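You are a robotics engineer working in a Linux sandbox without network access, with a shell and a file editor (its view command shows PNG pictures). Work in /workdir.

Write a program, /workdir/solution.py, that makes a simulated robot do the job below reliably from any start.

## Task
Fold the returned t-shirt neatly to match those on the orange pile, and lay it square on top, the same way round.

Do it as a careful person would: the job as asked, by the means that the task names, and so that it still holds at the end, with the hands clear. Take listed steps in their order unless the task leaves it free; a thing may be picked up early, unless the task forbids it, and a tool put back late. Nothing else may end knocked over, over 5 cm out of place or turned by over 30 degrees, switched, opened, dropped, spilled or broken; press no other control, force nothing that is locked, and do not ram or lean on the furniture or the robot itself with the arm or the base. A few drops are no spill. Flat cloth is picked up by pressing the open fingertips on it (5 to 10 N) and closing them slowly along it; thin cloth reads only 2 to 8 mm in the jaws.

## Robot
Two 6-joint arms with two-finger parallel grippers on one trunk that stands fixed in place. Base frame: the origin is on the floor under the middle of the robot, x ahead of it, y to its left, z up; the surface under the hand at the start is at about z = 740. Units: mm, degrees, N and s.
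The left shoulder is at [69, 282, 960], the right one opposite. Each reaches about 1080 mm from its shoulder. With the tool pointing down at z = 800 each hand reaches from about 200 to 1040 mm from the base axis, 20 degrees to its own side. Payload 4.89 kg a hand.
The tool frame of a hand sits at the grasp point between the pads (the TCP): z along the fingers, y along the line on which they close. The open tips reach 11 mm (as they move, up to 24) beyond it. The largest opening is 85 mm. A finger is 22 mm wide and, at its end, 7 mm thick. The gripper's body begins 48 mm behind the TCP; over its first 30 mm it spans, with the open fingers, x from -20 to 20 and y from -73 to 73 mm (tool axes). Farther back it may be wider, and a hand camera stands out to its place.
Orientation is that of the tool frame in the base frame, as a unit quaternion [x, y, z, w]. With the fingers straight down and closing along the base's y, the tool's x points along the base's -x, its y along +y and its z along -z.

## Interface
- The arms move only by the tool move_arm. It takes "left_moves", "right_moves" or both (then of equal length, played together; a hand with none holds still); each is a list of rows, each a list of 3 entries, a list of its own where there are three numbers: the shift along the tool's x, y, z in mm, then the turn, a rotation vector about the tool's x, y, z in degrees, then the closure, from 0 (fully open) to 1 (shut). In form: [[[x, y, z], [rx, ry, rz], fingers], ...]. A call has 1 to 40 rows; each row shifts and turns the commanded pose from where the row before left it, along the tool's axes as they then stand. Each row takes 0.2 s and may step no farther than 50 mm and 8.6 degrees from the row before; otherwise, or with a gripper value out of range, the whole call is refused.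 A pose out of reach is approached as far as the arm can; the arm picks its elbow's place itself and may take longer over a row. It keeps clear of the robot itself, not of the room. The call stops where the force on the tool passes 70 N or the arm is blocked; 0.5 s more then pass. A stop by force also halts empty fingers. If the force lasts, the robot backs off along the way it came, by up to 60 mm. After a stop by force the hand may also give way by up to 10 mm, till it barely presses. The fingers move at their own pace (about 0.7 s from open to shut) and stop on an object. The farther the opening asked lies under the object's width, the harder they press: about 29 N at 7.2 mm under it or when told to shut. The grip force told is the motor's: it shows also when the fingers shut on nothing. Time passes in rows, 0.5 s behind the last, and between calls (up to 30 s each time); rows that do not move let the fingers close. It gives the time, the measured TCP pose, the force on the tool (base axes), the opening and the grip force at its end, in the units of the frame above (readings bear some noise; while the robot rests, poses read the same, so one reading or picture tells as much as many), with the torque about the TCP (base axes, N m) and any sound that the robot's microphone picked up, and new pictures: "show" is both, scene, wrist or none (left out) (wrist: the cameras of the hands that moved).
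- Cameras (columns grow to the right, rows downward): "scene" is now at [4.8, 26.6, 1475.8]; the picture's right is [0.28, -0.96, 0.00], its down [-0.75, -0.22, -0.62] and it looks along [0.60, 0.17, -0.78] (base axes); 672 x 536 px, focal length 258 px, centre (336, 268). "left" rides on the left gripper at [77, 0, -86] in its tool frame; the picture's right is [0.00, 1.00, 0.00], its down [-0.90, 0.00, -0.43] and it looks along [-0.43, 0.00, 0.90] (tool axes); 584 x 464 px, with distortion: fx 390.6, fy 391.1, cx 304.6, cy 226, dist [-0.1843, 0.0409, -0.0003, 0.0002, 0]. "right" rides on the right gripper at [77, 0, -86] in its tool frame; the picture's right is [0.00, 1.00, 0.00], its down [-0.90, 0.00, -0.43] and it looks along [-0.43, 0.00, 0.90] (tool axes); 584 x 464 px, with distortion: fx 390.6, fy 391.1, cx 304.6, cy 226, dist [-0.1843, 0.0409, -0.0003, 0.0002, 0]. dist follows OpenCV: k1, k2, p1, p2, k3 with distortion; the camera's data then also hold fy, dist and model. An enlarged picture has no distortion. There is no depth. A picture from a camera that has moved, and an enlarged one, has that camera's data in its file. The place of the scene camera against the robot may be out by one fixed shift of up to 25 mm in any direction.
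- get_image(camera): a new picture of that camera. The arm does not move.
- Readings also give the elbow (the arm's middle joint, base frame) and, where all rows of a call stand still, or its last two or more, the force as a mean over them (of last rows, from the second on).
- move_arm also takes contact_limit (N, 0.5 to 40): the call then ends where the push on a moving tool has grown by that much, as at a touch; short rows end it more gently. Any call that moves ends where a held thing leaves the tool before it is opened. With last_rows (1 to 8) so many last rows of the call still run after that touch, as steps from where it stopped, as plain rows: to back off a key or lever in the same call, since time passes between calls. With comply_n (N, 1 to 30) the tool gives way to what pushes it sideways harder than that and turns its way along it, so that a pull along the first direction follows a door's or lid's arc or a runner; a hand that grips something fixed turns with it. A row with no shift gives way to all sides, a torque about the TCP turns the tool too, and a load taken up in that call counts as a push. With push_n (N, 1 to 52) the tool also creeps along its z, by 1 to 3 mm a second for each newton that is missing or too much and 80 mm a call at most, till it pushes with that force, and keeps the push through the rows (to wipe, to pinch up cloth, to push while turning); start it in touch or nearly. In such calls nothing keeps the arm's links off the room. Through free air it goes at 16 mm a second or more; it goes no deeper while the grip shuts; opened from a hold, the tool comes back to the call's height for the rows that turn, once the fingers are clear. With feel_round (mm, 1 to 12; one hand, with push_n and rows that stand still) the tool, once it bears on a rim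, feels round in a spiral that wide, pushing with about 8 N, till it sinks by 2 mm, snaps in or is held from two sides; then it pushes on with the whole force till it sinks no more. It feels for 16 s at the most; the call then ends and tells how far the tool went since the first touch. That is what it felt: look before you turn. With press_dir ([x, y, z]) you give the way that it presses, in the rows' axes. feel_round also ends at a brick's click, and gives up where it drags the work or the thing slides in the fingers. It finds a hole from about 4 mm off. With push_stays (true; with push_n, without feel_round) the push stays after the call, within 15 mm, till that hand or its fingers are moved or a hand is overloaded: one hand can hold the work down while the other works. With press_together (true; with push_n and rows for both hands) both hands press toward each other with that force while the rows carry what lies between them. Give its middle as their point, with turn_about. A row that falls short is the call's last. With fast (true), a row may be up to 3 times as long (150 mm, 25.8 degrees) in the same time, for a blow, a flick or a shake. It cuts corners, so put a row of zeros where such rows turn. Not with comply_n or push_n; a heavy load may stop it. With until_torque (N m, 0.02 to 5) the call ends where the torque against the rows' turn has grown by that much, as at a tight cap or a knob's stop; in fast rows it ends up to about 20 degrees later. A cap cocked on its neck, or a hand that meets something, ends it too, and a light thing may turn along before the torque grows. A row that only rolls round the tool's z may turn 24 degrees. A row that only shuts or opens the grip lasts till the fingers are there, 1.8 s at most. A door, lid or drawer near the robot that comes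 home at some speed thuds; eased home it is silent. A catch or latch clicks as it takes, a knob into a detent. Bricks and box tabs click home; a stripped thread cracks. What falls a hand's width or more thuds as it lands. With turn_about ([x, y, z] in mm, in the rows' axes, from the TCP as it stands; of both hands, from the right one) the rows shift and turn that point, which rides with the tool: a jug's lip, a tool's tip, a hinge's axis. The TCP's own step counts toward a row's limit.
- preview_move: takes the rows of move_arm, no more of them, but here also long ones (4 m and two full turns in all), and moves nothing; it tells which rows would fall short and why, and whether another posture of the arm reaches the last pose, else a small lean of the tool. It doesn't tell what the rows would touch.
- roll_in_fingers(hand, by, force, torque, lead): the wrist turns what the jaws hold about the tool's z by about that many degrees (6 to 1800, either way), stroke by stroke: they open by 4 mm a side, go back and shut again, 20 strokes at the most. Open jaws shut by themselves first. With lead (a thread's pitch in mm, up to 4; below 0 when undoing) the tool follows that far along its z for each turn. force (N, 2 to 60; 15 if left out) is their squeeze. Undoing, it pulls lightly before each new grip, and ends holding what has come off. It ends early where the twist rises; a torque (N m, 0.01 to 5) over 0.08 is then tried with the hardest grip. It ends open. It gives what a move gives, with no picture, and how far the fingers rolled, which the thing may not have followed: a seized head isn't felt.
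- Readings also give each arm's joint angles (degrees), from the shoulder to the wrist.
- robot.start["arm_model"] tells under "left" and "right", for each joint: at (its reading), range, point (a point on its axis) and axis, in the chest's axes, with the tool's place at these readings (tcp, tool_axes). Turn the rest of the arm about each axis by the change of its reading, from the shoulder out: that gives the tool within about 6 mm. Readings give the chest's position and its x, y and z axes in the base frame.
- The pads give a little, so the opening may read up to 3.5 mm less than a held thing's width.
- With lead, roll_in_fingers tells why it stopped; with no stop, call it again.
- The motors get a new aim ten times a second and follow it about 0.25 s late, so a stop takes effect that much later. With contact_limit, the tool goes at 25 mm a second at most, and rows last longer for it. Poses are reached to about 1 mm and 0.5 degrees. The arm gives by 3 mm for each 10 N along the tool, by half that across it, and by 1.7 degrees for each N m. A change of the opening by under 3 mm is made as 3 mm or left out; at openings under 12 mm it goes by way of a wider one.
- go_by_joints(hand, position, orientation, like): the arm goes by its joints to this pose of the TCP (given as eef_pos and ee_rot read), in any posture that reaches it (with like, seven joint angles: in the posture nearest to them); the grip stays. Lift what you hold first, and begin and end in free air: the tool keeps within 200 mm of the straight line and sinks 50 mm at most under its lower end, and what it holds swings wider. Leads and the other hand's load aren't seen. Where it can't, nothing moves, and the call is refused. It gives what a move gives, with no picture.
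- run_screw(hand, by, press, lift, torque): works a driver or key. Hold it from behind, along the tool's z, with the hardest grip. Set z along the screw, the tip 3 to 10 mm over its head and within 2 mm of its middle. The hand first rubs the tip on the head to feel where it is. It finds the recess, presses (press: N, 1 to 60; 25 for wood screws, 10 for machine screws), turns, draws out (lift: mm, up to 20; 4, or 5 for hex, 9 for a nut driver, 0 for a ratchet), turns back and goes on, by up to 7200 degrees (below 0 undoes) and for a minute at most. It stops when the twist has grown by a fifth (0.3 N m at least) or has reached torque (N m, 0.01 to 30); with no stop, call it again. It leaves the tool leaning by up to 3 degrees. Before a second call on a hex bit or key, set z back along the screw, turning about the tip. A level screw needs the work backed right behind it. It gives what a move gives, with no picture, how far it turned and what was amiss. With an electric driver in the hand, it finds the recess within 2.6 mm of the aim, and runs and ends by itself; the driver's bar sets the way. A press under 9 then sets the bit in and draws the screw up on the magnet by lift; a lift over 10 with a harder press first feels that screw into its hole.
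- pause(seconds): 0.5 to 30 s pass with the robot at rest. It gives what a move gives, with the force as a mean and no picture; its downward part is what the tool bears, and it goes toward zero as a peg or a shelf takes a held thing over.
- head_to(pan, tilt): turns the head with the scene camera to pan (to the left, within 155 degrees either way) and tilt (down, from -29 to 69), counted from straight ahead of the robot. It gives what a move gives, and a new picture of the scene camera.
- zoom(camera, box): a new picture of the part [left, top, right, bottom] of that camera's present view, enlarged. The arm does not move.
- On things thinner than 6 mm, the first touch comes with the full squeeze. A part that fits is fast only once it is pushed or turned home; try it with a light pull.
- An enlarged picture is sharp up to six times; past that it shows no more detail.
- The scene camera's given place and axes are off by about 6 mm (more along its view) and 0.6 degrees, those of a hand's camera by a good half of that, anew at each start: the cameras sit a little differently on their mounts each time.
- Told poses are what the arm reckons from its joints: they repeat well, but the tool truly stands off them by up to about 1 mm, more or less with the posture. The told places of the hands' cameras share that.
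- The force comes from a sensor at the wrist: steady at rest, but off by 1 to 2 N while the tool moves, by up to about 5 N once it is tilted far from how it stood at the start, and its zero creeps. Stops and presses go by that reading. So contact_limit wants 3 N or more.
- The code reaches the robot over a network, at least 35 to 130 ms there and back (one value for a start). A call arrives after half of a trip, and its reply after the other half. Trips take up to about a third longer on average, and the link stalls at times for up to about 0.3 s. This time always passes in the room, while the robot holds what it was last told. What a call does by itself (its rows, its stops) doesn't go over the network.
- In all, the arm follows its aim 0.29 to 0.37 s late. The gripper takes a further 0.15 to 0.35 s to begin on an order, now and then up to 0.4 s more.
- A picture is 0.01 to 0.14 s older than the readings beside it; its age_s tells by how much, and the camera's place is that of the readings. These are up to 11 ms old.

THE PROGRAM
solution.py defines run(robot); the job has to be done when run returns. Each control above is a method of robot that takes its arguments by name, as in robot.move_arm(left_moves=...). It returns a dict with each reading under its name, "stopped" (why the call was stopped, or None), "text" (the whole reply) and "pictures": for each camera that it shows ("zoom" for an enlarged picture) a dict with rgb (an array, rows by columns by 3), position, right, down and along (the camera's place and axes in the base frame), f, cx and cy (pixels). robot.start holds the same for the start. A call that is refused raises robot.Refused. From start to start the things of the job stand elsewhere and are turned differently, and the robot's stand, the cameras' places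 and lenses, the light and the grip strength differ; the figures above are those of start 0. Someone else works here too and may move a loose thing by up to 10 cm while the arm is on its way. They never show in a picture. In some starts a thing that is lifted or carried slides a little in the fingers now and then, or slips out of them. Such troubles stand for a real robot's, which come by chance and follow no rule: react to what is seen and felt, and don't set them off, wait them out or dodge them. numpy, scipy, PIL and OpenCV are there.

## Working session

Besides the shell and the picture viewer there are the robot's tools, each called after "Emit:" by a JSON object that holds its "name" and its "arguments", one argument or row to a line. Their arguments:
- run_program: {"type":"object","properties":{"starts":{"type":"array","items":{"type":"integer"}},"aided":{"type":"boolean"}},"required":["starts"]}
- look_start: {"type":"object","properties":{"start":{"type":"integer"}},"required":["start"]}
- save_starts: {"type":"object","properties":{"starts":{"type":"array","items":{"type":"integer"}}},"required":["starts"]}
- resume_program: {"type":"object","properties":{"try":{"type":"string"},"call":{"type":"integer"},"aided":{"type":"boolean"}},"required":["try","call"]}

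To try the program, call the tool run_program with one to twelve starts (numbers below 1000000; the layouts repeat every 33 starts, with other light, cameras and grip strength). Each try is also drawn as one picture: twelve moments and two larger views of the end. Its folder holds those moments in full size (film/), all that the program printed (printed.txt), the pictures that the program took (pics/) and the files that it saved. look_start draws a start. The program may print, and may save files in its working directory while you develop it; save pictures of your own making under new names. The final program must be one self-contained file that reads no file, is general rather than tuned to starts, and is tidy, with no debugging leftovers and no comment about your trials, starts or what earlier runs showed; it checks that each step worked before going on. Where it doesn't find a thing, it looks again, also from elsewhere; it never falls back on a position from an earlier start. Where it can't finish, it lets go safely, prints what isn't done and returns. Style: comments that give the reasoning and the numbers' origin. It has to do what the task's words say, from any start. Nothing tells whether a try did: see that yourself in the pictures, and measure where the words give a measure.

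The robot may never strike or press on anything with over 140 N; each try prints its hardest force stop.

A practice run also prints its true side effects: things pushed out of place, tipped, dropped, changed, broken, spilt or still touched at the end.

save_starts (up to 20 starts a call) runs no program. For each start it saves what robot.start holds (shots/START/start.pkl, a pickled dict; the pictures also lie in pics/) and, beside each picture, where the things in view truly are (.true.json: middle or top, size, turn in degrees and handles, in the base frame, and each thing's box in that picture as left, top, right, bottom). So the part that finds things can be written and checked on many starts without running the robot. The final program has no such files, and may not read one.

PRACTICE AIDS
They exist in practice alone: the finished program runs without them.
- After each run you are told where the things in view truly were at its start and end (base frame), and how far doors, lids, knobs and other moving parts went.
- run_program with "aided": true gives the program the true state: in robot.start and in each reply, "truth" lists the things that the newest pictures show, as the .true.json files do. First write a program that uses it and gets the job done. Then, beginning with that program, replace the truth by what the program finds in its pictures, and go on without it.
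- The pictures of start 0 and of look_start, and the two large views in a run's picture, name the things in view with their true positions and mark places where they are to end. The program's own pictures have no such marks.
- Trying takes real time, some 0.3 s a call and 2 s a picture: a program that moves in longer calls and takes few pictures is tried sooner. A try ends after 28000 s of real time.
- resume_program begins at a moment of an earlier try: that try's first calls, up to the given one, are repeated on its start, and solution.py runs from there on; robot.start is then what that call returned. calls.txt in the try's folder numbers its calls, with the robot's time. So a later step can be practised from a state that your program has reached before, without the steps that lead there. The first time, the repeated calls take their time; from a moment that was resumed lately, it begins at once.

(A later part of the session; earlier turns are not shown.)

```bash
cd /workdir; cat src/60_fold.py src/70_stack.py src/80_run.py src/90_dev.py
```

```text
# ---------------------------------------------------------------- folding

class Folding:
    """Folds the shirt that lies on its face: both sides in, then the upper half over the lower."""

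    def __init__(self, place, view, cloth):
        self.place = place
        self.arms = place.arms
        self.view, self.cloth, self.body = view, cloth, Body(cloth, Hem(cloth).up)
        self.half = self.body.width / 2
        self.length, self.width = place.pile.length + MARGIN, place.pile.width + MARGIN

    def look(self):
        self.view = self.place.look(self.place.centre, height=10)
        log_view(self.place, self.view, "body", [])  #DBG
        log_state(self.place, "body")  #DBG
        self.cloth = self.place.shirt_in(self.view)
        self.body = Body(self.cloth, self.body.axis)

    def perform(self, step, *arguments):
        """A pinch that misses may drag the cloth, so the step is then planned anew, deeper in."""
        for deeper in (0, 5, 10):
            try:
                return step(*arguments, deeper)
            except Missed as miss:
                print(f"Trying again: {miss}.")
                log("MISSED", miss)  #DBG
                self.place.release(HANDS)
                self.look()
        raise Setback("the shirt could not be pinched for a fold")

    def turn_over(self, ends, rise, lean, height, late=0.0):
        """Carry the held edge over to the end places and let it go there.

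        The arc is only rise times as high as a half circle, so that the cloth rolls over without
        pulling at what lies. The fingers end pointing back, so that the edge falls out flat.
        """
        paths = {}
        for hand, end in ends.items():
            start = self.arms.pose[hand]
            chord = end - start[:2]
            paths[hand] = [start + pose(chord * (1 - np.cos(np.pi * t)) / 2,
                                        (height - start[2]) * t
                                        + rise * norm(chord) / 2 * np.sin(np.pi * t)
                                        * (1 - late * np.cos(np.pi * t)),
                                        0, -unit(chord) * lean * t)
                           for t in np.linspace(0, 1, 11)[1:]]
        if DEV.get("film"): paths = film(self.place, paths)  #DBG
        self.arms.move(paths, step=36)
        self.place.release(HANDS)

    def take_side(self, side, deeper, ends_of):
        """Pinch one side by its hem corner and its sleeve. Returns where each hand is to go."""
        cloth, body = self.cloth, self.body
        outward = SIDE[side] * left_of(body.axis)
        hem = edge(cloth, body.point(SIDE[side] * (body.width / 2 - 35), 0), -body.axis, 20)
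        corner = edge(cloth, hem + 18 * body.axis, outward, 16)
        sleeve = edge(cloth, corner + 305 * body.axis + 45 * outward, outward, 110)
        spots = np.array([corner - 6 * outward, sleeve - 8 * outward]) - deeper * outward
        ends = ends_of(spots)
        # The sleeve is the farther of the two; it goes to the arm that has more reach to spare.
        far = max(HANDS, key=lambda hand: 40 * (hand == side) + min(
            arm_plane(hand, pose(spots[1], 0))[1],
            arm_plane(hand, pose(ends[1], 0, 0, 15 * outward))[1]))
        hands = OTHER[far], far
        log("side", side, "far", far, np.round(spots).tolist(), np.round(ends).tolist())  #DBG
        self.place.pinch({hand: (pinch_pose(hand, spot, outward), -outward)
                          for hand, spot in zip(hands, spots)}, self.view, tries=1)
        return dict(zip(hands, ends))

    def draw_aside(self, side, deeper):
        """Drag the shirt to one side: a sleeve tucked under the other side stays and unrolls."""
        pull = DRAW * SIDE[side] * left_of(self.body.axis)
        ends = self.take_side(side, deeper, lambda spots: spots + pull)
        # Out to one side, a wrist that leaned much farther would meet the other arm.
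        self.turn_over(ends, rise=0.1, lean=20, height=12)

    def fold_side(self, side, deeper):
        """Fold one side in, along a line parallel to that from mid-hem to mid-neck."""
        # The middle of the hem is found from this side's edge, as the other may be folded in.
        hem_middle = self.body.point(SIDE[side] * (self.body.width / 2 - self.half), 0)
        outward = SIDE[side] * left_of(unit(self.body.neck.middle - hem_middle))
        # The fold comes to lie inside the mirror line, by half of what its roll takes up.
        line = self.width / 2 + 18
        ends = self.take_side(side, deeper, lambda spots: spots - 2 * np.outer(
            (spots - hem_middle) @ outward - line, outward))
        self.turn_over(ends, rise=0.6, lean=35, height=16)

    def fold_over(self, deeper):
        """Fold the upper half onto the lower one, which brings the chest and the collar on top.

        Returns about where the middle of the packet then lies.
        """
        arms, strip = self.arms, self.body
        # The roll takes up 24 mm of the upper half's length.
        fold = strip.neck.up - self.length - 24
        # Leaning back at the end, the hands need room before the trunk.
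        pull = np.clip(490 - strip.foot[0], 20, 70)
        # Where the neck lies off the middle, the shoulders do so by about half as much.
        sway = strip.neck.across
        grips, ends = {}, {}
        for hand in HANDS:
            across = max(strip.width / 2 - 18, 69) * SIDE[hand]
            shoulder = edge(self.cloth, strip.point(across + sway / 2, strip.length), strip.axis, 18)
            up = strip.local(shoulder)[1] - 13 - deeper
            # So close together, the hands lean apart to leave room for their wrists.
            grips[hand] = pinch_pose(hand, strip.point(across + sway / 2, up), strip.axis,
                                     -90 * SIDE[hand], -12 * SIDE[hand]), -strip.axis
            # The roll and the cloth gathered in the jaws take up 44 mm of the mirrored length.
            ends[hand] = strip.point(across - sway / 3 + 2 * SIDE[hand], pull + 2 * fold - up + 44)
        self.place.pinch(grips, self.view, thickness=25, tries=1)
        arms.move({hand: raised(shifted(arms.pose[hand], pull * strip.axis), 12) for hand in HANDS},
                  step=25)
        # Low at first, the fold closes on the sleeves before they drop; higher toward the end,
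        # the upper half does not rub the lower one along.
        self.turn_over(ends, rise=0.48, lean=40, height=26, late=0.5)
        return strip.point(0, pull + fold - self.length / 2)

    def fold(self):
        """Returns where the packet lies, face up and with its fold away from the robot."""
        self.body.check(SHIRT_WIDTH, 15, "the open shirt")
        # Sleeves that are tucked in would make a lump; spread out, they end 245 from the middle.
        across = self.body.local(PLAN[self.cloth])[0]
        log("tips", across.max().round(), across.min().round())  #DBG
        if min(across.max(), -across.min()) < 215:
            for side in (self.place.roomy_side, OTHER[self.place.roomy_side]):
                self.perform(self.draw_aside, side)
                self.look()
                self.body.check(SHIRT_WIDTH, 18, "the open shirt")
                across = self.body.local(PLAN[self.cloth])[0]; log("tips", across.max().round(), across.min().round())  #DBG
            self.half = self.body.width / 2

        self.perform(self.fold_side, "left")
        self.look()
        self.body.check(self.half + self.width / 2, 25, "the first fold")
        self.perform(self.fold_side, "right")
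        self.look()
        self.body.check(self.width, 20, "the second fold")
        return self.perform(self.fold_over)

# ---------------------------------------------------------------- onto the pile

class Stacking:
    """Brings the packet onto the pile with the one hand that reaches it.

    Hanging free from one pinch, the packet would buckle and its sides would swing open. So it is
    slid over the table till it lies in line behind the pile's collar end, and drawn over that end
    by the middle of its fold: every layer then trails, and nothing can catch on the pile.
    """
    GAP = 52.0  # behind the pile: 24 for an open finger, and the lower shirts stick out by up to 22
    THICKNESS = 27.0  # of the packet, at the print

    def __init__(self, place):
        self.place = place
        self.arms = place.arms
        self.hand = place.carrier

    def look_at_packet(self, near):
        packet = self.place.look_at_stack(near, self.THICKNESS)
        log_packet(self.place, packet, "packet")  #DBG
        flaw = packet.flaw(self.place.pile) if packet else "does not show its chest"
        if flaw and DEV.get("lenient") and packet: log("FLAW", flaw); flaw = None  #DBG
        if flaw:
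            raise Setback(f"the folded shirt {flaw}")
        return packet

    def slide(self, packet, way, turn):
        """Press lightly on the packet, and take its middle along a list of places.

        Cloth slides more easily on the table than on cloth, so it moves as one piece. It makes
        the turn on the first leg.
        """
        hand, arms = self.hand, self.arms
        # The fingers stand a little toward the fold, which spares reach behind a far pile.
        way = np.array(way) - 22 * self.place.pile.axis
        if abs(turn) > 30:
            # Starting half the turn back keeps the wrist's roll in the middle of its range.
            end = pose(way[-1], 0, turn / 2)
        else:
            # With the jaws square to the arm, the hand can lean out and keep both tips down.
            plane = arm_plane(hand, pose(way[-1], 0))[0]
            end = pinch_pose(hand, way[-1], left_of(towards(plane)), plane)
        start = pose(packet.centre - 22 * packet.axis, 0, end[3] - turn,
                     norm(end[4:]) * towards(heading(end[4:]) - turn))
        arms.move({hand: [raised(start, 150), raised(start, 40)]}, opening=85.0)
        if not arms.move({hand: raised(start, -20)}, step=5, contact_limit=3):
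            raise Setback("the fingers met no table")
        path = [pose(spot, arms.pose[hand][2], end[3], end[4:]) for spot in way]
        arms.move({hand: path}, step=25)
        arms.move({hand: raised(path[-1], 120)})

    def line_up(self, packet):
        """Slide the packet behind the pile, and look at both again till they are in line."""
        place = self.place
        for _ in range(6):
            # The pile slides easily, and may have been moved since it was measured.
            if not place.measure_pile(place.pile.centre, place.pile.height):
                raise Setback("the pile is not where it was")
            pile = place.pile
            behind = pile.point(0, pile.length + self.GAP + packet.length / 2)
            aside = pile.local(packet.centre)[0]
            turn = wrap(heading(pile.axis) - heading(packet.axis))
            log("off", np.round(np.subtract(pile.local(packet.centre), pile.local(behind))), "turn %.1f" % turn)  #DBG
            if norm(packet.centre - behind) < 14 and abs(turn) < 6:
                return packet
            # From beside its place, the packet passes clear of the pile's corner.
            beside = behind + np.clip(aside, -pile.width - 70, pile.width + 70) * left_of(pile.axis)
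            way = [(packet.centre + beside) / 2] if abs(turn) > 30 else [beside, behind]
            self.slide(packet, way, turn)
            packet = self.look_at_packet(way[-1])
        raise Setback("the folded shirt does not slide into place")

    def easy_yaw(self):
        """The yaw at which the wrist, over the pile, is in the middle of its roll."""
        return arm_plane(self.hand, pose(self.place.pile.centre, 0))[0]

    def draw_on(self, packet):
        place, hand, pile = self.place, self.hand, self.place.pile
        grip = pinch_pose(hand, packet.point(2, 9), packet.axis, self.easy_yaw())
        place.pinch({hand: (grip, packet.axis)}, packet.view, thickness=pile.height)
        yaw = grip[3] + wrap(heading(pile.axis) - heading(packet.axis))
        # At 80 mm the corners of the fold, which droop by 50, pass well over the pile. The hand
        # comes down on an arc about the collar end, which keeps the packet taut. Its fingers end
        # pointing back, so that the fold unrolls forward when it is let go.
        stations = ((pile.length + self.GAP - 10, 80, 0), (170, 80, 0), (80, 80, 15), (42, 48, 28),
                    (17, 18, 35))
        path = [pose(pile.point(2, up), pile.height + height, yaw, lean * pile.axis)
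                for up, height, lean in stations]
        if DEV.get("film"): path = draw_film(place, path)  #DBG
        self.arms.move({hand: path}, step=25)
        place.release([hand])

    def pat(self):
        """Press the folds flat with the open fingertips; the cloth keeps most of the crease."""
        hand, pile = self.hand, self.place.pile
        rim = pile.width / 2 - 10
        # The tips are 85 mm apart and 22 wide. The lines run from the fold to the shoulders, and
        # in the middle up to the collar.
        spots = [(across, up) for across, top in ((-50, 155), (50, 155), (-20, 131), (20, 131),
                                                  (-rim, 155), (rim, 155))
                 for up in range(58, top, 24)] + [(0, 58)]
        path = []
        for spot in spots:
            p = pinch_pose(hand, pile.point(*spot), pile.axis, self.easy_yaw())
            # Open tips end 11 mm short of shut ones: just the thickness of the pressed packet.
            path += [raised(p, pile.height + height) for height in (40, -2, -2, 40)]
        self.arms.move({hand: raised(path[0], 60)}, opening=85.0)
        self.arms.move({hand: path + [raised(path[-1], 60)]}, step=25)

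    def look_at_pile(self):
        """The shirt on the pile. Raises a setback unless it lies there as it should."""
        pile = self.place.pile
        stack = self.place.look_at_stack(pile.centre, pile.height + self.THICKNESS)
        log_stack(self.place, stack)  #DBG
        if not stack:
            flaw = "does not lie face up on the pile"
        # The two are of one colour, so their joint outline tells whether the edges agree.
        elif pile.overhang(stack.cloth) > 20 + MARGIN / 2 or stack.axis @ pile.axis < 0.9:
            flaw = "is not square on the pile"
        else:
            flaw = stack.flaw(pile)
        if flaw and DEV.get("lenient"): log("FLAW", flaw); flaw = None  #DBG
        if flaw:
            raise Setback(f"the shirt {flaw}")
        return stack

    def stack(self, near):
        packet = self.look_at_packet(near)
        self.draw_on(self.line_up(packet))
        self.look_at_pile()
        self.pat()
        self.look_at_pile()
        relief(self.place, "final", self.place.pile.centre, self.place.pile.height, self.place.pile.axis); side_view(self.place)  #DBG

# ---------------------------------------------------------------- the job

ATTEMPTS = 6


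def survey(place):
    """Returns where the returned shirt lies."""
    for _ in range(3):
        try:
            return place.survey()
        except Setback as setback:
            print(f"Looking again: {setback}.")
            log("SETBACK", setback)  #DBG
            place.withdraw(HANDS)
    raise GiveUp("the shirt and the pile were not found")


def fold_and_stack(place):
    near = survey(place)
    dev_save(place)  #DBG
    spreading = Spreading(place)
    for attempt in range(ATTEMPTS):
        try:
            # A shirt whose hem lies free needs only to be laid again, unless that has just failed.
            view, cloth = spreading.spread(near, trust_hem=attempt % 2 == 1)
            Stacking(place).stack(Folding(place, view, cloth).fold())
            if DEV.get("retake"): retake(place)  #DBG
            return
        except Setback as setback:
            reason = str(setback)
        print(f"Setback: {reason}.")
        log("SETBACK", reason)  #DBG
        place.put_down()
        near = place.centre
    raise GiveUp(reason)


def run(robot):
    dev_begin(robot)  #DBG
    place = Workplace(robot)
    if dev_resume(place): return  #DBG
    try:
        fold_and_stack(place)
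        print("The shirt is folded and lies square on the pile.")
    except GiveUp as reason:
        print(f"Not done: the shirt is not neatly folded on the pile, because {reason}.")
    finally:
        with suppress(GiveUp):
            place.put_down()


# ---- dev only
import time as _time, pickle as _pickle
DEV = {"n": 0, "t0": _time.time()}
def dev_begin(robot):
    DEV["t0"] = _time.time()
    for k in OPTIONS:
        v = dev_option(k, None)
        if k.isupper(): globals()[k] = v
        elif "." in k: setattr(globals()[k.split(".")[0]], k.split(".")[1], v)
        else: DEV[k] = v
def _truth(place):
    T = place.arms.reading.get("truth") or DEV.get("truth") or []
    return T
def log_call(arms, frames, stop):
    r = arms.reading
    line = "t=%.1f real=%.0f " % (r["time"], _time.time() - DEV["t0"])
    for h in frames:
        line += "%s %s miss %.1f F%s open %.1f gf %.0f | " % (h[0], np.round(arms.pose[h]).astype(int).tolist(), norm(arms.measured(h)[0] - arms.aim[h][0]), r[h + "_wrist_force"], r[h + "_opening"], r[h + "_grasp_force"])
    extra = [l for l in r["text"].splitlines() if "reach" in l or "short" in l or "sound" in l.lower()]
    with open("calls_log.txt", "a") as f: f.write(line + str(stop or "") + " ".join(extra) + "\n")
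    if stop and "as much as was asked" not in stop: log("STOP t=%.1f" % r["time"], stop)
    if any("reach" in l or "short" in l for l in extra): log("SHORT t=%.1f" % r["time"], extra)
def _draw(view, name, marks=(), polys=(), box=(330, 1130, -450, 450)):
    im = np.clip(view.rgb[..., ::-1], 0, 255).astype(np.uint8).copy()
    for poly, c in polys: cv2.polylines(im, [cell_of(poly)[:, ::-1].astype(np.int32)], True, c, 1)
    for m in marks: cv2.circle(im, tuple(int(v) for v in cell_of(m)[::-1]), 3, (0, 255, 0), 1)
    a, b = cell_of([box[0], box[2]]), cell_of([box[1], box[3]])
    im = im[max(a[0], 0):b[0], max(a[1], 0):b[1]][::-1, ::-1].copy()
    DEV["n"] += 1
    cv2.imwrite("v%02d_%s.jpg" % (DEV["n"], name), im, [cv2.IMWRITE_JPEG_QUALITY, 92])
def _box(place): return (place.centre[0] - 350, place.centre[0] + 350, place.middle - 380, place.middle + 380)
def _shirt_truth(place):
    try:
        T = place.robot.get_image(camera="scene").get("truth") if place.robot.start.get("truth") is not None else None
    except Exception: T = None
    for t in T or []:
        if t["name"].startswith("returned"): return t
def log_view(place, view, name, marks, polys=()):
    _draw(view, name, marks, polys, _box(place))
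    with open("v%02d_%s.pkl" % (DEV["n"], name), "wb") as f: _pickle.dump(dict(pictures=view.pictures, marks=marks, centre=place.centre), f)
    log("view v%02d_%s t=%.0f call=%s" % (DEV["n"], name, place.arms.reading["time"], ""))
def log_state(place, name):
    t = _shirt_truth(place)
    if t: log(name, "t=%.0f" % place.arms.reading["time"], [[int(v) for v in p] for p in t["own_corners"]], [int(v) for v in t["neck"]], t["lies_open"], t["top_z"])
def log_survey(place, pictures, table):
    log("table near %.0f far %.0f ends %.0f %.0f, %d pictures" % (place.near, place.far, place.ends["left"], place.ends["right"], len(pictures)))
    _draw(View(pictures, 0), "survey", polys=[([(place.near, place.ends["left"]), (place.far, place.ends["left"]), (place.far, place.ends["right"]), (place.near, place.ends["right"])], (0, 255, 0))], box=(150, 1250, -1200, 1200))
def log_pile(place, view):
    b = place.pile
    T = [(t["centre"], t["yaw"] + 90) for t in (place.robot.get_image(camera=place.carrier).get("truth") or []) if t["name"].startswith("folded")] if place.robot.start.get("truth") is not None else ""
    log("pile", np.round(b.centre), "dir %.1f size %.0f x %.0f h %.1f" % (heading(b.axis), b.length, b.width, b.height), "fill %.2f print %.0f" % (b.fill, b.print_area), np.round(b.local(b.print_at)), T)
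    _draw(view, "pile", polys=[(b.corners(), (0, 255, 0))], box=(b.centre[0] - 200, b.centre[0] + 200, b.centre[1] - 200, b.centre[1] + 200))
def log_moved(place, gone, come, around):
    with open("calls_log.txt", "a") as f: f.write("moved? gone %.0f come %.0f of %.0f\n" % (gone, come, around))
def log(*a):
    with open("log.txt", "a") as f: print(*a, file=f)

import os as _os, json as _json
def _start():
    m = re.search(r"start(\d+)", _os.getcwd()); return int(m[1]) if m else -1
def dev_option(name, default):
    v = OPTIONS.get(name, default)
    if isinstance(v, dict): v = v.get(_start(), v.get("else", default))
    log("option", name, v)
    return v
def dev_save(place):
    with open("place.pkl", "wb") as f: _pickle.dump({k: ({a: b for a, b in v.__dict__.items() if a != "view"} if isinstance(v, Box) else v) for k, v in place.__dict__.items() if k not in ("robot", "arms")}, f)
def dev_resume(place):
    if place.robot.start["time"] < 1: return False
    import glob as _glob
    d = _pickle.load(open(_glob.glob("/workdir/runs/%s_start%d/place.pkl" % (OPTIONS["from"], _start()))[0], "rb"))
    place.__dict__.update(d); place.pile = Stack.__new__(Stack); place.pile.__dict__.update(d["pile"])
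    dev_save(place)
    try: resumed(place)
    except Setback as s: log("SETBACK", s); print("SETBACK", s)
    return True
def log_packet(place, b, name):
    if not b: log(name, "NONE"); return
    log(name, "L %.0f W %.0f h %.0f fill %.2f overhang %.0f dir %.1f" % (b.length, b.width, b.height, b.fill, b.overhang(b.cloth), heading(b.axis)), "centre", b.centre.round(), "print", b.print_area, np.round(b.local(b.print_at)), "ratio %.2f neck %.0f misfit %.1f slope %.2f" % (b.print_area / place.pile.print_area, b.neck.across, b.neck.misfit, b.neck.slope), "flaw", b.flaw(place.pile))
    c = b.centre
    _draw(b.view, name, polys=[((place.pile if name == "stack" else b).corners(), (0, 255, 0))], box=(c[0] - 200, c[0] + 200, c[1] - 200, c[1] + 200))
    with open("v%02d_%s.pkl" % (DEV["n"], name), "wb") as f: _pickle.dump(dict(pictures=b.view.pictures, h=b.height, pile={k: v for k, v in place.pile.__dict__.items() if k != "view"}), f)
    log("view v%02d_%s t=%.0f" % (DEV["n"], name, place.arms.reading["time"]))
    log_state(place, name)
def log_stack(place, b):
    pile = place.pile
    log_packet(place, b, "stack")
    if b: log("on pile: up %.0f turn %.1f" % (b.height - pile.height, wrap(heading(b.axis) - heading(pile.axis))), "foot", np.round(pile.local(b.foot)), "overhang %.0f neck %.0f" % (pile.overhang(b.cloth), pile.local(b.neck.middle)[0]), "print", np.round(np.subtract(pile.local(b.print_at), pile.local(pile.print_at))))
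    t = _shirt_truth(place)
    if t: log("truth corners", np.round(np.transpose(pile.local(np.array(t["corners"])[:, :2]))).tolist(), "neck", np.round(pile.local(np.array(t["neck"][:2]))), "top", t["top_z"] - 782)
def side_view(place):
    hand, pile = place.carrier, place.pile
    place.arms.move({hand: pose(pile.centre + (-60, -170 * SIDE[hand]), 150, 90 * SIDE[hand], (12, 38 * SIDE[hand]))})
    p = place.picture(hand); DEV["n"] += 1
    cv2.imwrite("v%02d_side.jpg" % DEV["n"], p["rgb"][::-1, ::-1, ::-1])
def peek(place, name, at, size=330):
    r = place.robot
    p = r.head_to(pan=heading(at), tilt=float(np.degrees(np.arctan2(700, norm(at) - 30))))["pictures"]["scene"]
    d = vec(at[0], at[1], TABLE_Z + 50) - p["position"]; z = d @ p["along"]
    u, v = p["cx"] + p["f"] * (d @ p["right"]) / z, p["cy"] + p["f"] * (d @ p["down"]) / z
    w = p["f"] * size / z / 2
    im = r.zoom(camera="scene", box=[int(u - w * 1.2), int(v - w), int(u + w * 1.2), int(v + w)])["pictures"]["zoom"]["rgb"]
    DEV["n"] += 1; cv2.imwrite("v%02d_%s.jpg" % (DEV["n"], name), im[..., ::-1])
def touch_height(place, spot, yaw):
    h = place.carrier
    place.arms.move({h: leaned_into_reach(h, pose(spot, 100, yaw))}, opening=0.0)
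    place.arms.move({h: leaned_into_reach(h, pose(spot, 10, yaw))}, step=5, contact_limit=3)
    z = place.arms.pose[h][2]; log("touch", z, place.arms.reading[h + "_wrist_force"])
    place.arms.move({h: place.arms.at_height(h, 120)})
    return z
def peek2(place, name, at, size=330):
    h = OTHER[place.carrier]; s = SIDE[h]
    spot = vec(np.clip(at[0], 500, 800), s * max(s * place.pile.centre[1] + 480, -230))
    place.arms.move({h: pose(spot, 280, -90 * s, (0, -28 * s))}, opening=85.0)
    p = place.picture(h)
    d = vec(at[0], at[1], TABLE_Z + 60) - p["position"]; z = d @ p["along"]
    u, v = p["cx"] + p["f"] * (d @ p["right"]) / z, p["cy"] + p["f"] * (d @ p["down"]) / z
    w = p["f"] * size / z / 2
    box = [int(np.clip(x, 0, m)) for x, m in zip([u - w * 1.2, v - w, u + w * 1.2, v + w], (583, 463, 583, 463))]
    im = place.robot.zoom(camera=h, box=box)["pictures"]["zoom"]["rgb"][::-1, ::-1]
    DEV["n"] += 1; cv2.imwrite("v%02d_%s.jpg" % (DEV["n"], name), im[..., ::-1])
def relief(place, name, at, base, axis):
    h = place.carrier; pics = []
    for shift in (-70, 70):
        p = place.look_down(h, at + (shift, 0))
        d = vec(at[0], at[1], TABLE_Z + base + 20) - p["position"]; z = d @ p["along"]
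        u, v = p["cx"] + p["f"] * (d @ p["right"]) / z, p["cy"] + p["f"] * (d @ p["down"]) / z
        w = p["f"] * 150 / z
        box = [int(np.clip(x, 0, m)) for x, m in zip([u - w * 1.1, v - w, u + w * 1.1, v + w], (583, 463, 583, 463))]
        pics.append(dict(place.robot.zoom(camera=h, box=box)["pictures"]["zoom"]))
    DEV["n"] += 1
    with open("r%02d_%s.pkl" % (DEV["n"], name), "wb") as f: _pickle.dump(dict(pictures=pics, at=at, base=base, axis=axis), f)
def film(place, paths):
    for i in (2, 4, 6, 8):
        place.arms.move({h: p[i - 2:i] for h, p in paths.items()}, step=36)
        peek(place, "f%d" % i, place.centre + (20, 0), 400)
    return {h: p[8:] for h, p in paths.items()}
def strip_state(place):
    view = place.look(place.centre, height=10); cloth = place.shirt_in(view)
    f = Folding.__new__(Folding); f.place, f.arms, f.view, f.cloth, f.body = place, place.arms, view, cloth, Body(cloth, vec(1, 0))
    f.length, f.width = place.pile.length + MARGIN, place.pile.width + MARGIN
    return f
def draw_film(place, path):
    pile = place.pile
    for i, p in enumerate(path[:-1]):
        place.arms.move({place.carrier: p}, step=25)
        peek(place, "d%d" % i, pile.point(0, pile.length), 480)
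        t = _shirt_truth(place)
        if t: log("draw", i, "hem", np.round(np.transpose(pile.local(np.array(t["own_corners"])[:2, :2]))).tolist(), "neck", np.round(pile.local(np.array(t["neck"][:2]))), "centre", np.round(pile.local(np.array(t["centre"][:2]))))
    return path[-1:]
def retake(place):
    s = Spreading(place); place.put_down()
    try:
        view, cloth = place.find_shirt(place.centre)
        log("retake: on pile", cloth is None)
        hand = s.take_from_pile(view); peek(place, "retaken", place.pile.centre, 700)
        s.trail(hand)
    except Setback as e: log("RETAKE SETBACK", e)
```

```bash
cd /workdir; sed -i '/paths = film(self.place, paths)/d' src/60_fold.py; ./build.sh; cat dev/logs.sh dev/m.sh; ls dev
```

```text
1522 solution.py
#!/bin/bash
cd /workdir
for d in $(ls -d runs/$1_start* | awk -F start '{print $2, $0}' | sort -n | cut -d' ' -f2); do echo "== $d $(tail -1 $d/calls_log.txt | cut -c1-18)"; 
awk '/^packet L/{if(!p)print;p=1;next} /^the second/{p=0;print;next} /^(stack L|on pile|truth|draw|retake|RETAKE|STOP|SHORT|SETBACK|MISSED)/{print} /^off/{o=$0} /^view.*stack/{if(o)print o;o=""}' $d/log.txt | sed 's/\.0\b//g; s/ centre \[[^]]*\] print [0-9]* \[[^]]*\]//; s/flaw None//' | cut -c1-150; done
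#!/bin/bash
# m.sh RUN pattern cols scale : montage of saved views over all starts
cd /workdir
python3 - "$@" <<'P'
import sys,glob,cv2,numpy as np,re
run,pat,cols,sc=sys.argv[1],sys.argv[2],int(sys.argv[3]),float(sys.argv[4])
fs=[f for f in glob.glob(f'runs/{run}*/*.jpg') if re.search(pat,f)]
fs.sort(key=lambda f:(f.split('/')[1][:3],int(f.split('start')[1].split('/')[0]),f))
ims=[]
for f in fs:
    im=cv2.imread(f); im=cv2.resize(im,None,fx=sc,fy=sc,interpolation=cv2.INTER_AREA if sc<1 else cv2.INTER_CUBIC)
    cv2.putText(im,f.split('start')[1][:-4],(4,14),0,0.5,(0,255,255),1); ims.append(im)
H=max(i.shape[0] for i in ims);W=max(i.shape[1] for i in ims)
M=np.zeros((H*((len(ims)+cols-1)//cols),W*cols,3),np.uint8)
for k,i in enumerate(ims): M[k//cols*H:k//cols*H+i.shape[0],k%cols*W:k%cols*W+i.shape[1]]=i
cv2.imwrite('out/a.png',M); print(len(ims),M.shape)
P
70_side.py
ab.py
base.py
callno.py
e1.py
e2.py
e3.py
e4.py
e5.py
e6.py
e7.py
e8.py
e9.py
last.sh
lay.pkl
layouts.py
lib.py
logs.sh
m.sh
mont.py
montage0.py
necks.pkl
relief.py
show.sh
sides.py
skew.py
src_014
src_018
src_029
src_042
stages.py
t1.py
t10.py
t11.py
t2.py
t3.py
t4.py
t5.py
t7.py
t8.py
t9.py
t_mask.py
vis.py
```

Emit:
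{"name": "run_program", "arguments": {
  "starts": [0,1,2,3,4,9,10,12,17,19,24,27],
  "aided": true
}}

```text
start 0: the program crashed; ended at 35 s after 24 calls; force stops 0; side effects: none; picture: runs/043_start0/film.png
truly, at the start (base frame, mm): returned t-shirt middle [566.0, 115.0, 762.0], its own corners (two of the hem, then the upper outer ends) [[526.0, 138.0, 741.0], [559.0, 101.0, 762.0], [488.0, 187.0, 743.0], [530.0, 43.0, 741.0]], the middle of its top edge [672.0, 186.0, 744.0], 24% lying open
truly, at the end (base frame, mm): returned t-shirt middle [566.0, 115.0, 762.0], its own corners (two of the hem, then the upper outer ends) [[526.0, 138.0, 741.0], [559.0, 101.0, 762.0], [488.0, 187.0, 743.0], [530.0, 43.0, 741.0]], the middle of its top edge [672.0, 186.0, 744.0], 24% lying open; folded orange t-shirt middle [703.0, -441.0, 771.0], turned -58.0 degrees; folded orange t-shirt middle [709.0, -436.0, 750.0], turned -61.0 degrees
Traceback (most recent call last):
  File "solution.py", line 1353, in run
    fold_and_stack(place)
    ~~~~~~~~~~~~~~^^^^^^^
  File "solution.py", line 1330, in fold_and_stack
    dev_save(place)  #DBG
    ~~~~~~~~^^^^^^^
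  File "solution.py", line 1428, in dev_save
    with open("place.pkl", "wb") as f: _pickle.dump({k: ({a: b for a, b in v.__dict__.items() if a != "view"} if isinstance(v, Box) else v) for k, v in place.__dict__.items() if k not in ("robot", "arms")}, f)
                                       ~~~~~~~~~~~~^^^^^^^^^^^^^^^^^^^^^^^^^^^^^^^^^^^^^^^^^^^^^^^^^^^^^^^^^^^^^^^^^^^^^^^^^^^^^^^^^^^^^^^^^^^^^^^^^^^^^^^^^^^^^^^^^^^^^^^^^^^^^^^^^^^^^^^^^^^^^^^^^^^^^^^^^^^^^^
_pickle.PicklingError: Can't pickle <class '<run_path>.Neckline'>: import of module '<run_path>' failed

start 1: the program crashed; ended at 35 s after 24 calls; force stops 0; side effects: none; picture: runs/043_start1/film.png
truly, at the start (base frame, mm): returned t-shirt middle [812.0, 62.0, 762.0], its own corners (two of the hem, then the upper outer ends) [[766.0, 68.0, 741.0], [810.0, 46.0, 762.0], [712.0, 100.0, 743.0], [804.0, -18.0, 741.0]], the middle of its top edge [883.0, 167.0, 744.0], 24% lying open
truly, at the end (base frame, mm): returned t-shirt middle [812.0, 62.0, 762.0], its own corners (two of the hem, then the upper outer ends) [[766.0, 68.0, 741.0], [810.0, 46.0, 762.0], [712.0, 100.0, 743.0], [804.0, -18.0, 741.0]], the middle of its top edge [883.0, 167.0, 744.0], 24% lying open; folded orange t-shirt middle [840.0, -588.0, 771.0], turned -78.0 degrees; folded orange t-shirt middle [850.0, -576.0, 750.0], turned -81.0 degrees
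Traceback (most recent call last):
  File "solution.py", line 1353, in run
    fold_and_stack(place)
    ~~~~~~~~~~~~~~^^^^^^^
  File "solution.py", line 1330, in fold_and_stack
    dev_save(place)  #DBG
    ~~~~~~~~^^^^^^^
  File "solution.py", line 1428, in dev_save
    with open("place.pkl", "wb") as f: _pickle.dump({k: ({a: b for a, b in v.__dict__.items() if a != "view"} if isinstance(v, Box) else v) for k, v in place.__dict__.items() if k not in ("robot", "arms")}, f)
                                       ~~~~~~~~~~~~^^^^^^^^^^^^^^^^^^^^^^^^^^^^^^^^^^^^^^^^^^^^^^^^^^^^^^^^^^^^^^^^^^^^^^^^^^^^^^^^^^^^^^^^^^^^^^^^^^^^^^^^^^^^^^^^^^^^^^^^^^^^^^^^^^^^^^^^^^^^^^^^^^^^^^^^^^^^^^
_pickle.PicklingError: Can't pickle <class '<run_path>.Neckline'>: import of module '<run_path>' failed

start 2: the program crashed; ended at 35 s after 24 calls; force stops 0; side effects: none; picture: runs/043_start2/film.png
truly, at the start (base frame, mm): returned t-shirt middle [757.0, 44.0, 762.0], its own corners (two of the hem, then the upper outer ends) [[719.0, 72.0, 741.0], [747.0, 31.0, 762.0], [687.0, 125.0, 743.0], [711.0, -23.0, 741.0]], the middle of its top edge [870.0, 102.0, 744.0], 24% lying open; folded orange t-shirt middle [779.0, -575.0, 771.0], turned -80.0 degrees; folded orange t-shirt middle [790.0, -563.0, 750.0], turned -83.0 degrees
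truly, at the end (base frame, mm): returned t-shirt middle [757.0, 44.0, 762.0], its own corners (two of the hem, then the upper outer ends) [[719.0, 72.0, 741.0], [747.0, 31.0, 762.0], [687.0, 125.0, 743.0], [711.0, -23.0, 741.0]], the middle of its top edge [870.0, 102.0, 744.0], 24% lying open; folded orange t-shirt middle [779.0, -575.0, 771.0], turned -80.0 degrees; folded orange t-shirt middle [790.0, -563.0, 750.0], turned -83.0 degrees
Traceback (most recent call last):
  File "solution.py", line 1353, in run
    fold_and_stack(place)
    ~~~~~~~~~~~~~~^^^^^^^
  File "solution.py", line 1330, in fold_and_stack
    dev_save(place)  #DBG
    ~~~~~~~~^^^^^^^
  File "solution.py", line 1428, in dev_save
    with open("place.pkl", "wb") as f: _pickle.dump({k: ({a: b for a, b in v.__dict__.items() if a != "view"} if isinstance(v, Box) else v) for k, v in place.__dict__.items() if k not in ("robot", "arms")}, f)
                                       ~~~~~~~~~~~~^^^^^^^^^^^^^^^^^^^^^^^^^^^^^^^^^^^^^^^^^^^^^^^^^^^^^^^^^^^^^^^^^^^^^^^^^^^^^^^^^^^^^^^^^^^^^^^^^^^^^^^^^^^^^^^^^^^^^^^^^^^^^^^^^^^^^^^^^^^^^^^^^^^^^^^^^^^^^^
_pickle.PicklingError: Can't pickle <class '<run_path>.Neckline'>: import of module '<run_path>' failed

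start 3: the program crashed; ended at 36 s after 24 calls; force stops 0; side effects: none; picture: runs/043_start3/film.png
truly, at the start (base frame, mm): returned t-shirt middle [587.0, -184.0, 762.0], its own corners (two of the hem, then the upper outer ends) [[543.0, -171.0, 741.0], [582.0, -199.0, 762.0], [495.0, -130.0, 743.0], [566.0, -262.0, 741.0]], the middle of its top edge [675.0, -93.0, 744.0], 24% lying open; folded orange t-shirt middle [598.0, -839.0, 771.0], turned -100.0 degrees; folded orange t-shirt middle [608.0, -842.0, 750.0], turned -103.0 degrees
truly, at the end (base frame, mm): returned t-shirt middle [587.0, -184.0, 762.0], its own corners (two of the hem, then the upper outer ends) [[543.0, -171.0, 741.0], [582.0, -199.0, 762.0], [495.0, -130.0, 743.0], [566.0, -262.0, 741.0]], the middle of its top edge [675.0, -93.0, 744.0], 24% lying open; folded orange t-shirt middle [598.0, -839.0, 771.0], turned -100.0 degrees; folded orange t-shirt middle [608.0, -842.0, 750.0], turned -103.0 degrees
Traceback (most recent call last):
  File "solution.py", line 1353, in run
    fold_and_stack(place)
    ~~~~~~~~~~~~~~^^^^^^^
  File "solution.py", line 1330, in fold_and_stack
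    dev_save(place)  #DBG
    ~~~~~~~~^^^^^^^
  File "solution.py", line 1428, in dev_save
    with open("place.pkl", "wb") as f: _pickle.dump({k: ({a: b for a, b in v.__dict__.items() if a != "view"} if isinstance(v, Box) else v) for k, v in place.__dict__.items() if k not in ("robot", "arms")}, f)
                                       ~~~~~~~~~~~~^^^^^^^^^^^^^^^^^^^^^^^^^^^^^^^^^^^^^^^^^^^^^^^^^^^^^^^^^^^^^^^^^^^^^^^^^^^^^^^^^^^^^^^^^^^^^^^^^^^^^^^^^^^^^^^^^^^^^^^^^^^^^^^^^^^^^^^^^^^^^^^^^^^^^^^^^^^^^^
_pickle.PicklingError: Can't pickle <class '<run_path>.Neckline'>: import of module '<run_path>' failed

start 4: the program crashed; ended at 36 s after 24 calls; force stops 0; side effects: none; picture: runs/043_start4/film.png
truly, at the start (base frame, mm): returned t-shirt middle [667.0, -37.0, 762.0], its own corners (two of the hem, then the upper outer ends) [[622.0, -29.0, 741.0], [664.0, -53.0, 762.0], [570.0, 6.0, 743.0], [655.0, -117.0, 741.0]], the middle of its top edge [745.0, 63.0, 744.0], 24% lying open
truly, at the end (base frame, mm): returned t-shirt middle [667.0, -37.0, 762.0], its own corners (two of the hem, then the upper outer ends) [[622.0, -29.0, 741.0], [664.0, -53.0, 762.0], [570.0, 6.0, 743.0], [655.0, -117.0, 741.0]], the middle of its top edge [745.0, 63.0, 744.0], 24% lying open; folded orange t-shirt middle [729.0, -602.0, 771.0], turned -66.0 degrees; folded orange t-shirt middle [736.0, -595.0, 750.0], turned -69.0 degrees
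Traceback (most recent call last):
  File "solution.py", line 1353, in run
    fold_and_stack(place)
    ~~~~~~~~~~~~~~^^^^^^^
  File "solution.py", line 1330, in fold_and_stack
    dev_save(place)  #DBG
    ~~~~~~~~^^^^^^^
  File "solution.py", line 1428, in dev_save
    with open("place.pkl", "wb") as f: _pickle.dump({k: ({a: b for a, b in v.__dict__.items() if a != "view"} if isinstance(v, Box) else v) for k, v in place.__dict__.items() if k not in ("robot", "arms")}, f)
                                       ~~~~~~~~~~~~^^^^^^^^^^^^^^^^^^^^^^^^^^^^^^^^^^^^^^^^^^^^^^^^^^^^^^^^^^^^^^^^^^^^^^^^^^^^^^^^^^^^^^^^^^^^^^^^^^^^^^^^^^^^^^^^^^^^^^^^^^^^^^^^^^^^^^^^^^^^^^^^^^^^^^^^^^^^^^
_pickle.PicklingError: Can't pickle <class '<run_path>.Neckline'>: import of module '<run_path>' failed

start 9: the program crashed; ended at 34 s after 24 calls; force stops 0; side effects: none; picture: runs/043_start9/film.png
truly, at the start (base frame, mm): returned t-shirt middle [567.0, -223.0, 762.0], its own corners (two of the hem, then the upper outer ends) [[521.0, -218.0, 741.0], [565.0, -239.0, 762.0], [466.0, -187.0, 743.0], [561.0, -304.0, 741.0]], the middle of its top edge [637.0, -117.0, 744.0], 24% lying open
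truly, at the end (base frame, mm): returned t-shirt middle [567.0, -223.0, 762.0], its own corners (two of the hem, then the upper outer ends) [[521.0, -218.0, 741.0], [565.0, -239.0, 762.0], [466.0, -187.0, 743.0], [561.0, -304.0, 741.0]], the middle of its top edge [637.0, -117.0, 744.0], 24% lying open; folded orange t-shirt middle [583.0, -898.0, 771.0], turned -63.0 degrees; folded orange t-shirt middle [590.0, -893.0, 750.0], turned -65.0 degrees
Traceback (most recent call last):
  File "solution.py", line 1353, in run
    fold_and_stack(place)
    ~~~~~~~~~~~~~~^^^^^^^
  File "solution.py", line 1330, in fold_and_stack
    dev_save(place)  #DBG
    ~~~~~~~~^^^^^^^
  File "solution.py", line 1428, in dev_save
    with open("place.pkl", "wb") as f: _pickle.dump({k: ({a: b for a, b in v.__dict__.items() if a != "view"} if isinstance(v, Box) else v) for k, v in place.__dict__.items() if k not in ("robot", "arms")}, f)
                                       ~~~~~~~~~~~~^^^^^^^^^^^^^^^^^^^^^^^^^^^^^^^^^^^^^^^^^^^^^^^^^^^^^^^^^^^^^^^^^^^^^^^^^^^^^^^^^^^^^^^^^^^^^^^^^^^^^^^^^^^^^^^^^^^^^^^^^^^^^^^^^^^^^^^^^^^^^^^^^^^^^^^^^^^^^^
_pickle.PicklingError: Can't pickle <class '<run_path>.Neckline'>: import of module '<run_path>' failed

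start 10: the program crashed; ended at 41 s after 28 calls; force stops 0; side effects: none; picture: runs/043_start10/film.png
truly, at the start (base frame, mm): returned t-shirt middle [684.0, -24.0, 762.0], its own corners (two of the hem, then the upper outer ends) [[640.0, -10.0, 741.0], [679.0, -39.0, 762.0], [593.0, 31.0, 743.0], [662.0, -102.0, 741.0]], the middle of its top edge [773.0, 66.0, 744.0], 24% lying open
truly, at the end (base frame, mm): returned t-shirt middle [684.0, -24.0, 762.0], its own corners (two of the hem, then the upper outer ends) [[640.0, -10.0, 741.0], [679.0, -39.0, 762.0], [593.0, 31.0, 743.0], [662.0, -102.0, 741.0]], the middle of its top edge [773.0, 66.0, 744.0], 24% lying open; folded orange t-shirt middle [604.0, -673.0, 771.0], turned -112.0 degrees; folded orange t-shirt middle [613.0, -669.0, 750.0], turned -115.0 degrees
Traceback (most recent call last):
  File "solution.py", line 1353, in run
    fold_and_stack(place)
    ~~~~~~~~~~~~~~^^^^^^^
  File "solution.py", line 1330, in fold_and_stack
    dev_save(place)  #DBG
    ~~~~~~~~^^^^^^^
  File "solution.py", line 1428, in dev_save
    with open("place.pkl", "wb") as f: _pickle.dump({k: ({a: b for a, b in v.__dict__.items() if a != "view"} if isinstance(v, Box) else v) for k, v in place.__dict__.items() if k not in ("robot", "arms")}, f)
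                                       ~~~~~~~~~~~~^^^^^^^^^^^^^^^^^^^^^^^^^^^^^^^^^^^^^^^^^^^^^^^^^^^^^^^^^^^^^^^^^^^^^^^^^^^^^^^^^^^^^^^^^^^^^^^^^^^^^^^^^^^^^^^^^^^^^^^^^^^^^^^^^^^^^^^^^^^^^^^^^^^^^^^^^^^^^^
_pickle.PicklingError: Can't pickle <class '<run_path>.Neckline'>: import of module '<run_path>' failed

start 12: the program crashed; ended at 33 s after 24 calls; force stops 0; side effects: none; picture: runs/043_start12/film.png
truly, at the start (base frame, mm): returned t-shirt middle [844.0, -78.0, 762.0], its own corners (two of the hem, then the upper outer ends) [[885.0, -99.0, 741.0], [851.0, -64.0, 762.0], [925.0, -147.0, 743.0], [878.0, -4.0, 741.0]], the middle of its top edge [741.0, -152.0, 744.0], 24% lying open
truly, at the end (base frame, mm): returned t-shirt middle [844.0, -78.0, 762.0], its own corners (two of the hem, then the upper outer ends) [[885.0, -99.0, 741.0], [851.0, -64.0, 762.0], [925.0, -147.0, 743.0], [878.0, -4.0, 741.0]], the middle of its top edge [741.0, -152.0, 744.0], 24% lying open; folded orange t-shirt middle [734.0, 566.0, 771.0], turned 102.0 degrees; folded orange t-shirt middle [724.0, 553.0, 750.0], turned 100.0 degrees
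Traceback (most recent call last):
  File "solution.py", line 1353, in run
    fold_and_stack(place)
    ~~~~~~~~~~~~~~^^^^^^^
  File "solution.py", line 1330, in fold_and_stack
    dev_save(place)  #DBG
    ~~~~~~~~^^^^^^^
  File "solution.py", line 1428, in dev_save
    with open("place.pkl", "wb") as f: _pickle.dump({k: ({a: b for a, b in v.__dict__.items() if a != "view"} if isinstance(v, Box) else v) for k, v in place.__dict__.items() if k not in ("robot", "arms")}, f)
                                       ~~~~~~~~~~~~^^^^^^^^^^^^^^^^^^^^^^^^^^^^^^^^^^^^^^^^^^^^^^^^^^^^^^^^^^^^^^^^^^^^^^^^^^^^^^^^^^^^^^^^^^^^^^^^^^^^^^^^^^^^^^^^^^^^^^^^^^^^^^^^^^^^^^^^^^^^^^^^^^^^^^^^^^^^^^
_pickle.PicklingError: Can't pickle <class '<run_path>.Neckline'>: import of module '<run_path>' failed

start 17: the program crashed; ended at 40 s after 28 calls; force stops 0; side effects: none; picture: runs/043_start17/film.png
truly, at the start (base frame, mm): returned t-shirt middle [548.0, -36.0, 762.0], its own corners (two of the hem, then the upper outer ends) [[504.0, -22.0, 741.0], [543.0, -51.0, 762.0], [455.0, 18.0, 743.0], [527.0, -114.0, 741.0]], the middle of its top edge [635.0, 56.0, 744.0], 24% lying open
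truly, at the end (base frame, mm): returned t-shirt middle [548.0, -36.0, 762.0], its own corners (two of the hem, then the upper outer ends) [[504.0, -22.0, 741.0], [543.0, -51.0, 762.0], [455.0, 18.0, 743.0], [527.0, -114.0, 741.0]], the middle of its top edge [635.0, 56.0, 744.0], 24% lying open; folded orange t-shirt middle [558.0, -690.0, 771.0], turned -60.0 degrees; folded orange t-shirt middle [564.0, -686.0, 750.0], turned -62.0 degrees
Traceback (most recent call last):
  File "solution.py", line 1353, in run
    fold_and_stack(place)
    ~~~~~~~~~~~~~~^^^^^^^
  File "solution.py", line 1330, in fold_and_stack
    dev_save(place)  #DBG
    ~~~~~~~~^^^^^^^
  File "solution.py", line 1428, in dev_save
    with open("place.pkl", "wb") as f: _pickle.dump({k: ({a: b for a, b in v.__dict__.items() if a != "view"} if isinstance(v, Box) else v) for k, v in place.__dict__.items() if k not in ("robot", "arms")}, f)
                                       ~~~~~~~~~~~~^^^^^^^^^^^^^^^^^^^^^^^^^^^^^^^^^^^^^^^^^^^^^^^^^^^^^^^^^^^^^^^^^^^^^^^^^^^^^^^^^^^^^^^^^^^^^^^^^^^^^^^^^^^^^^^^^^^^^^^^^^^^^^^^^^^^^^^^^^^^^^^^^^^^^^^^^^^^^^
_pickle.PicklingError: Can't pickle <class '<run_path>.Neckline'>: import of module '<run_path>' failed

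start 19: the program crashed; ended at 41 s after 28 calls; force stops 0; side effects: none; picture: runs/043_start19/film.png
truly, at the start (base frame, mm): returned t-shirt middle [573.0, -41.0, 762.0], its own corners (two of the hem, then the upper outer ends) [[527.0, -38.0, 741.0], [572.0, -57.0, 762.0], [470.0, -10.0, 743.0], [571.0, -122.0, 741.0]], the middle of its top edge [636.0, 69.0, 744.0], 24% lying open; folded orange t-shirt middle [504.0, -644.0, 771.0], turned -121.0 degrees; folded orange t-shirt middle [512.0, -641.0, 750.0], turned -124.0 degrees
truly, at the end (base frame, mm): returned t-shirt middle [573.0, -41.0, 762.0], its own corners (two of the hem, then the upper outer ends) [[527.0, -38.0, 741.0], [572.0, -57.0, 762.0], [470.0, -10.0, 743.0], [571.0, -122.0, 741.0]], the middle of its top edge [636.0, 69.0, 744.0], 24% lying open; folded orange t-shirt middle [504.0, -644.0, 771.0], turned -121.0 degrees; folded orange t-shirt middle [512.0, -641.0, 750.0], turned -124.0 degrees
Traceback (most recent call last):
  File "solution.py", line 1353, in run
    fold_and_stack(place)
    ~~~~~~~~~~~~~~^^^^^^^
  File "solution.py", line 1330, in fold_and_stack
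    dev_save(place)  #DBG
    ~~~~~~~~^^^^^^^
  File "solution.py", line 1428, in dev_save
    with open("place.pkl", "wb") as f: _pickle.dump({k: ({a: b for a, b in v.__dict__.items() if a != "view"} if isinstance(v, Box) else v) for k, v in place.__dict__.items() if k not in ("robot", "arms")}, f)
                                       ~~~~~~~~~~~~^^^^^^^^^^^^^^^^^^^^^^^^^^^^^^^^^^^^^^^^^^^^^^^^^^^^^^^^^^^^^^^^^^^^^^^^^^^^^^^^^^^^^^^^^^^^^^^^^^^^^^^^^^^^^^^^^^^^^^^^^^^^^^^^^^^^^^^^^^^^^^^^^^^^^^^^^^^^^^
_pickle.PicklingError: Can't pickle <class '<run_path>.Neckline'>: import of module '<run_path>' failed

start 24: the program crashed; ended at 38 s after 28 calls; force stops 0; side effects: none; picture: runs/043_start24/film.png
truly, at the start (base frame, mm): returned t-shirt middle [662.0, 83.0, 762.0], its own corners (two of the hem, then the upper outer ends) [[618.0, 97.0, 741.0], [657.0, 67.0, 762.0], [570.0, 137.0, 743.0], [640.0, 5.0, 741.0]], the middle of its top edge [751.0, 173.0, 744.0], 24% lying open
truly, at the end (base frame, mm): returned t-shirt middle [662.0, 83.0, 762.0], its own corners (two of the hem, then the upper outer ends) [[618.0, 97.0, 741.0], [657.0, 67.0, 762.0], [570.0, 137.0, 743.0], [640.0, 5.0, 741.0]], the middle of its top edge [751.0, 173.0, 744.0], 24% lying open; folded orange t-shirt middle [550.0, -512.0, 771.0], turned -72.0 degrees; folded orange t-shirt middle [559.0, -501.0, 750.0], turned -75.0 degrees
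Traceback (most recent call last):
  File "solution.py", line 1353, in run
    fold_and_stack(place)
    ~~~~~~~~~~~~~~^^^^^^^
  File "solution.py", line 1330, in fold_and_stack
    dev_save(place)  #DBG
    ~~~~~~~~^^^^^^^
  File "solution.py", line 1428, in dev_save
    with open("place.pkl", "wb") as f: _pickle.dump({k: ({a: b for a, b in v.__dict__.items() if a != "view"} if isinstance(v, Box) else v) for k, v in place.__dict__.items() if k not in ("robot", "arms")}, f)
                                       ~~~~~~~~~~~~^^^^^^^^^^^^^^^^^^^^^^^^^^^^^^^^^^^^^^^^^^^^^^^^^^^^^^^^^^^^^^^^^^^^^^^^^^^^^^^^^^^^^^^^^^^^^^^^^^^^^^^^^^^^^^^^^^^^^^^^^^^^^^^^^^^^^^^^^^^^^^^^^^^^^^^^^^^^^^
_pickle.PicklingError: Can't pickle <class '<run_path>.Neckline'>: import of module '<run_path>' failed

start 27: the program crashed; ended at 40 s after 28 calls; force stops 0; side effects: none; picture: runs/043_start27/film.png
truly, at the start (base frame, mm): returned t-shirt middle [660.0, -48.0, 762.0], its own corners (two of the hem, then the upper outer ends) [[617.0, -32.0, 741.0], [655.0, -63.0, 762.0], [570.0, 10.0, 743.0], [636.0, -125.0, 741.0]], the middle of its top edge [752.0, 40.0, 744.0], 24% lying open
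truly, at the end (base frame, mm): returned t-shirt middle [660.0, -48.0, 762.0], its own corners (two of the hem, then the upper outer ends) [[617.0, -32.0, 741.0], [655.0, -63.0, 762.0], [570.0, 10.0, 743.0], [636.0, -125.0, 741.0]], the middle of its top edge [752.0, 40.0, 744.0], 24% lying open; folded orange t-shirt middle [567.0, -701.0, 771.0], turned -66.0 degrees; folded orange t-shirt middle [575.0, -694.0, 750.0], turned -68.0 degrees
Traceback (most recent call last):
  File "solution.py", line 1353, in run
    fold_and_stack(place)
    ~~~~~~~~~~~~~~^^^^^^^
  File "solution.py", line 1330, in fold_and_stack
    dev_save(place)  #DBG
    ~~~~~~~~^^^^^^^
  File "solution.py", line 1428, in dev_save
    with open("place.pkl", "wb") as f: _pickle.dump({k: ({a: b for a, b in v.__dict__.items() if a != "view"} if isinstance(v, Box) else v) for k, v in place.__dict__.items() if k not in ("robot", "arms")}, f)
                                       ~~~~~~~~~~~~^^^^^^^^^^^^^^^^^^^^^^^^^^^^^^^^^^^^^^^^^^^^^^^^^^^^^^^^^^^^^^^^^^^^^^^^^^^^^^^^^^^^^^^^^^^^^^^^^^^^^^^^^^^^^^^^^^^^^^^^^^^^^^^^^^^^^^^^^^^^^^^^^^^^^^^^^^^^^^
_pickle.PicklingError: Can't pickle <class '<run_path>.Neckline'>: import of module '<run_path>' failed
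```

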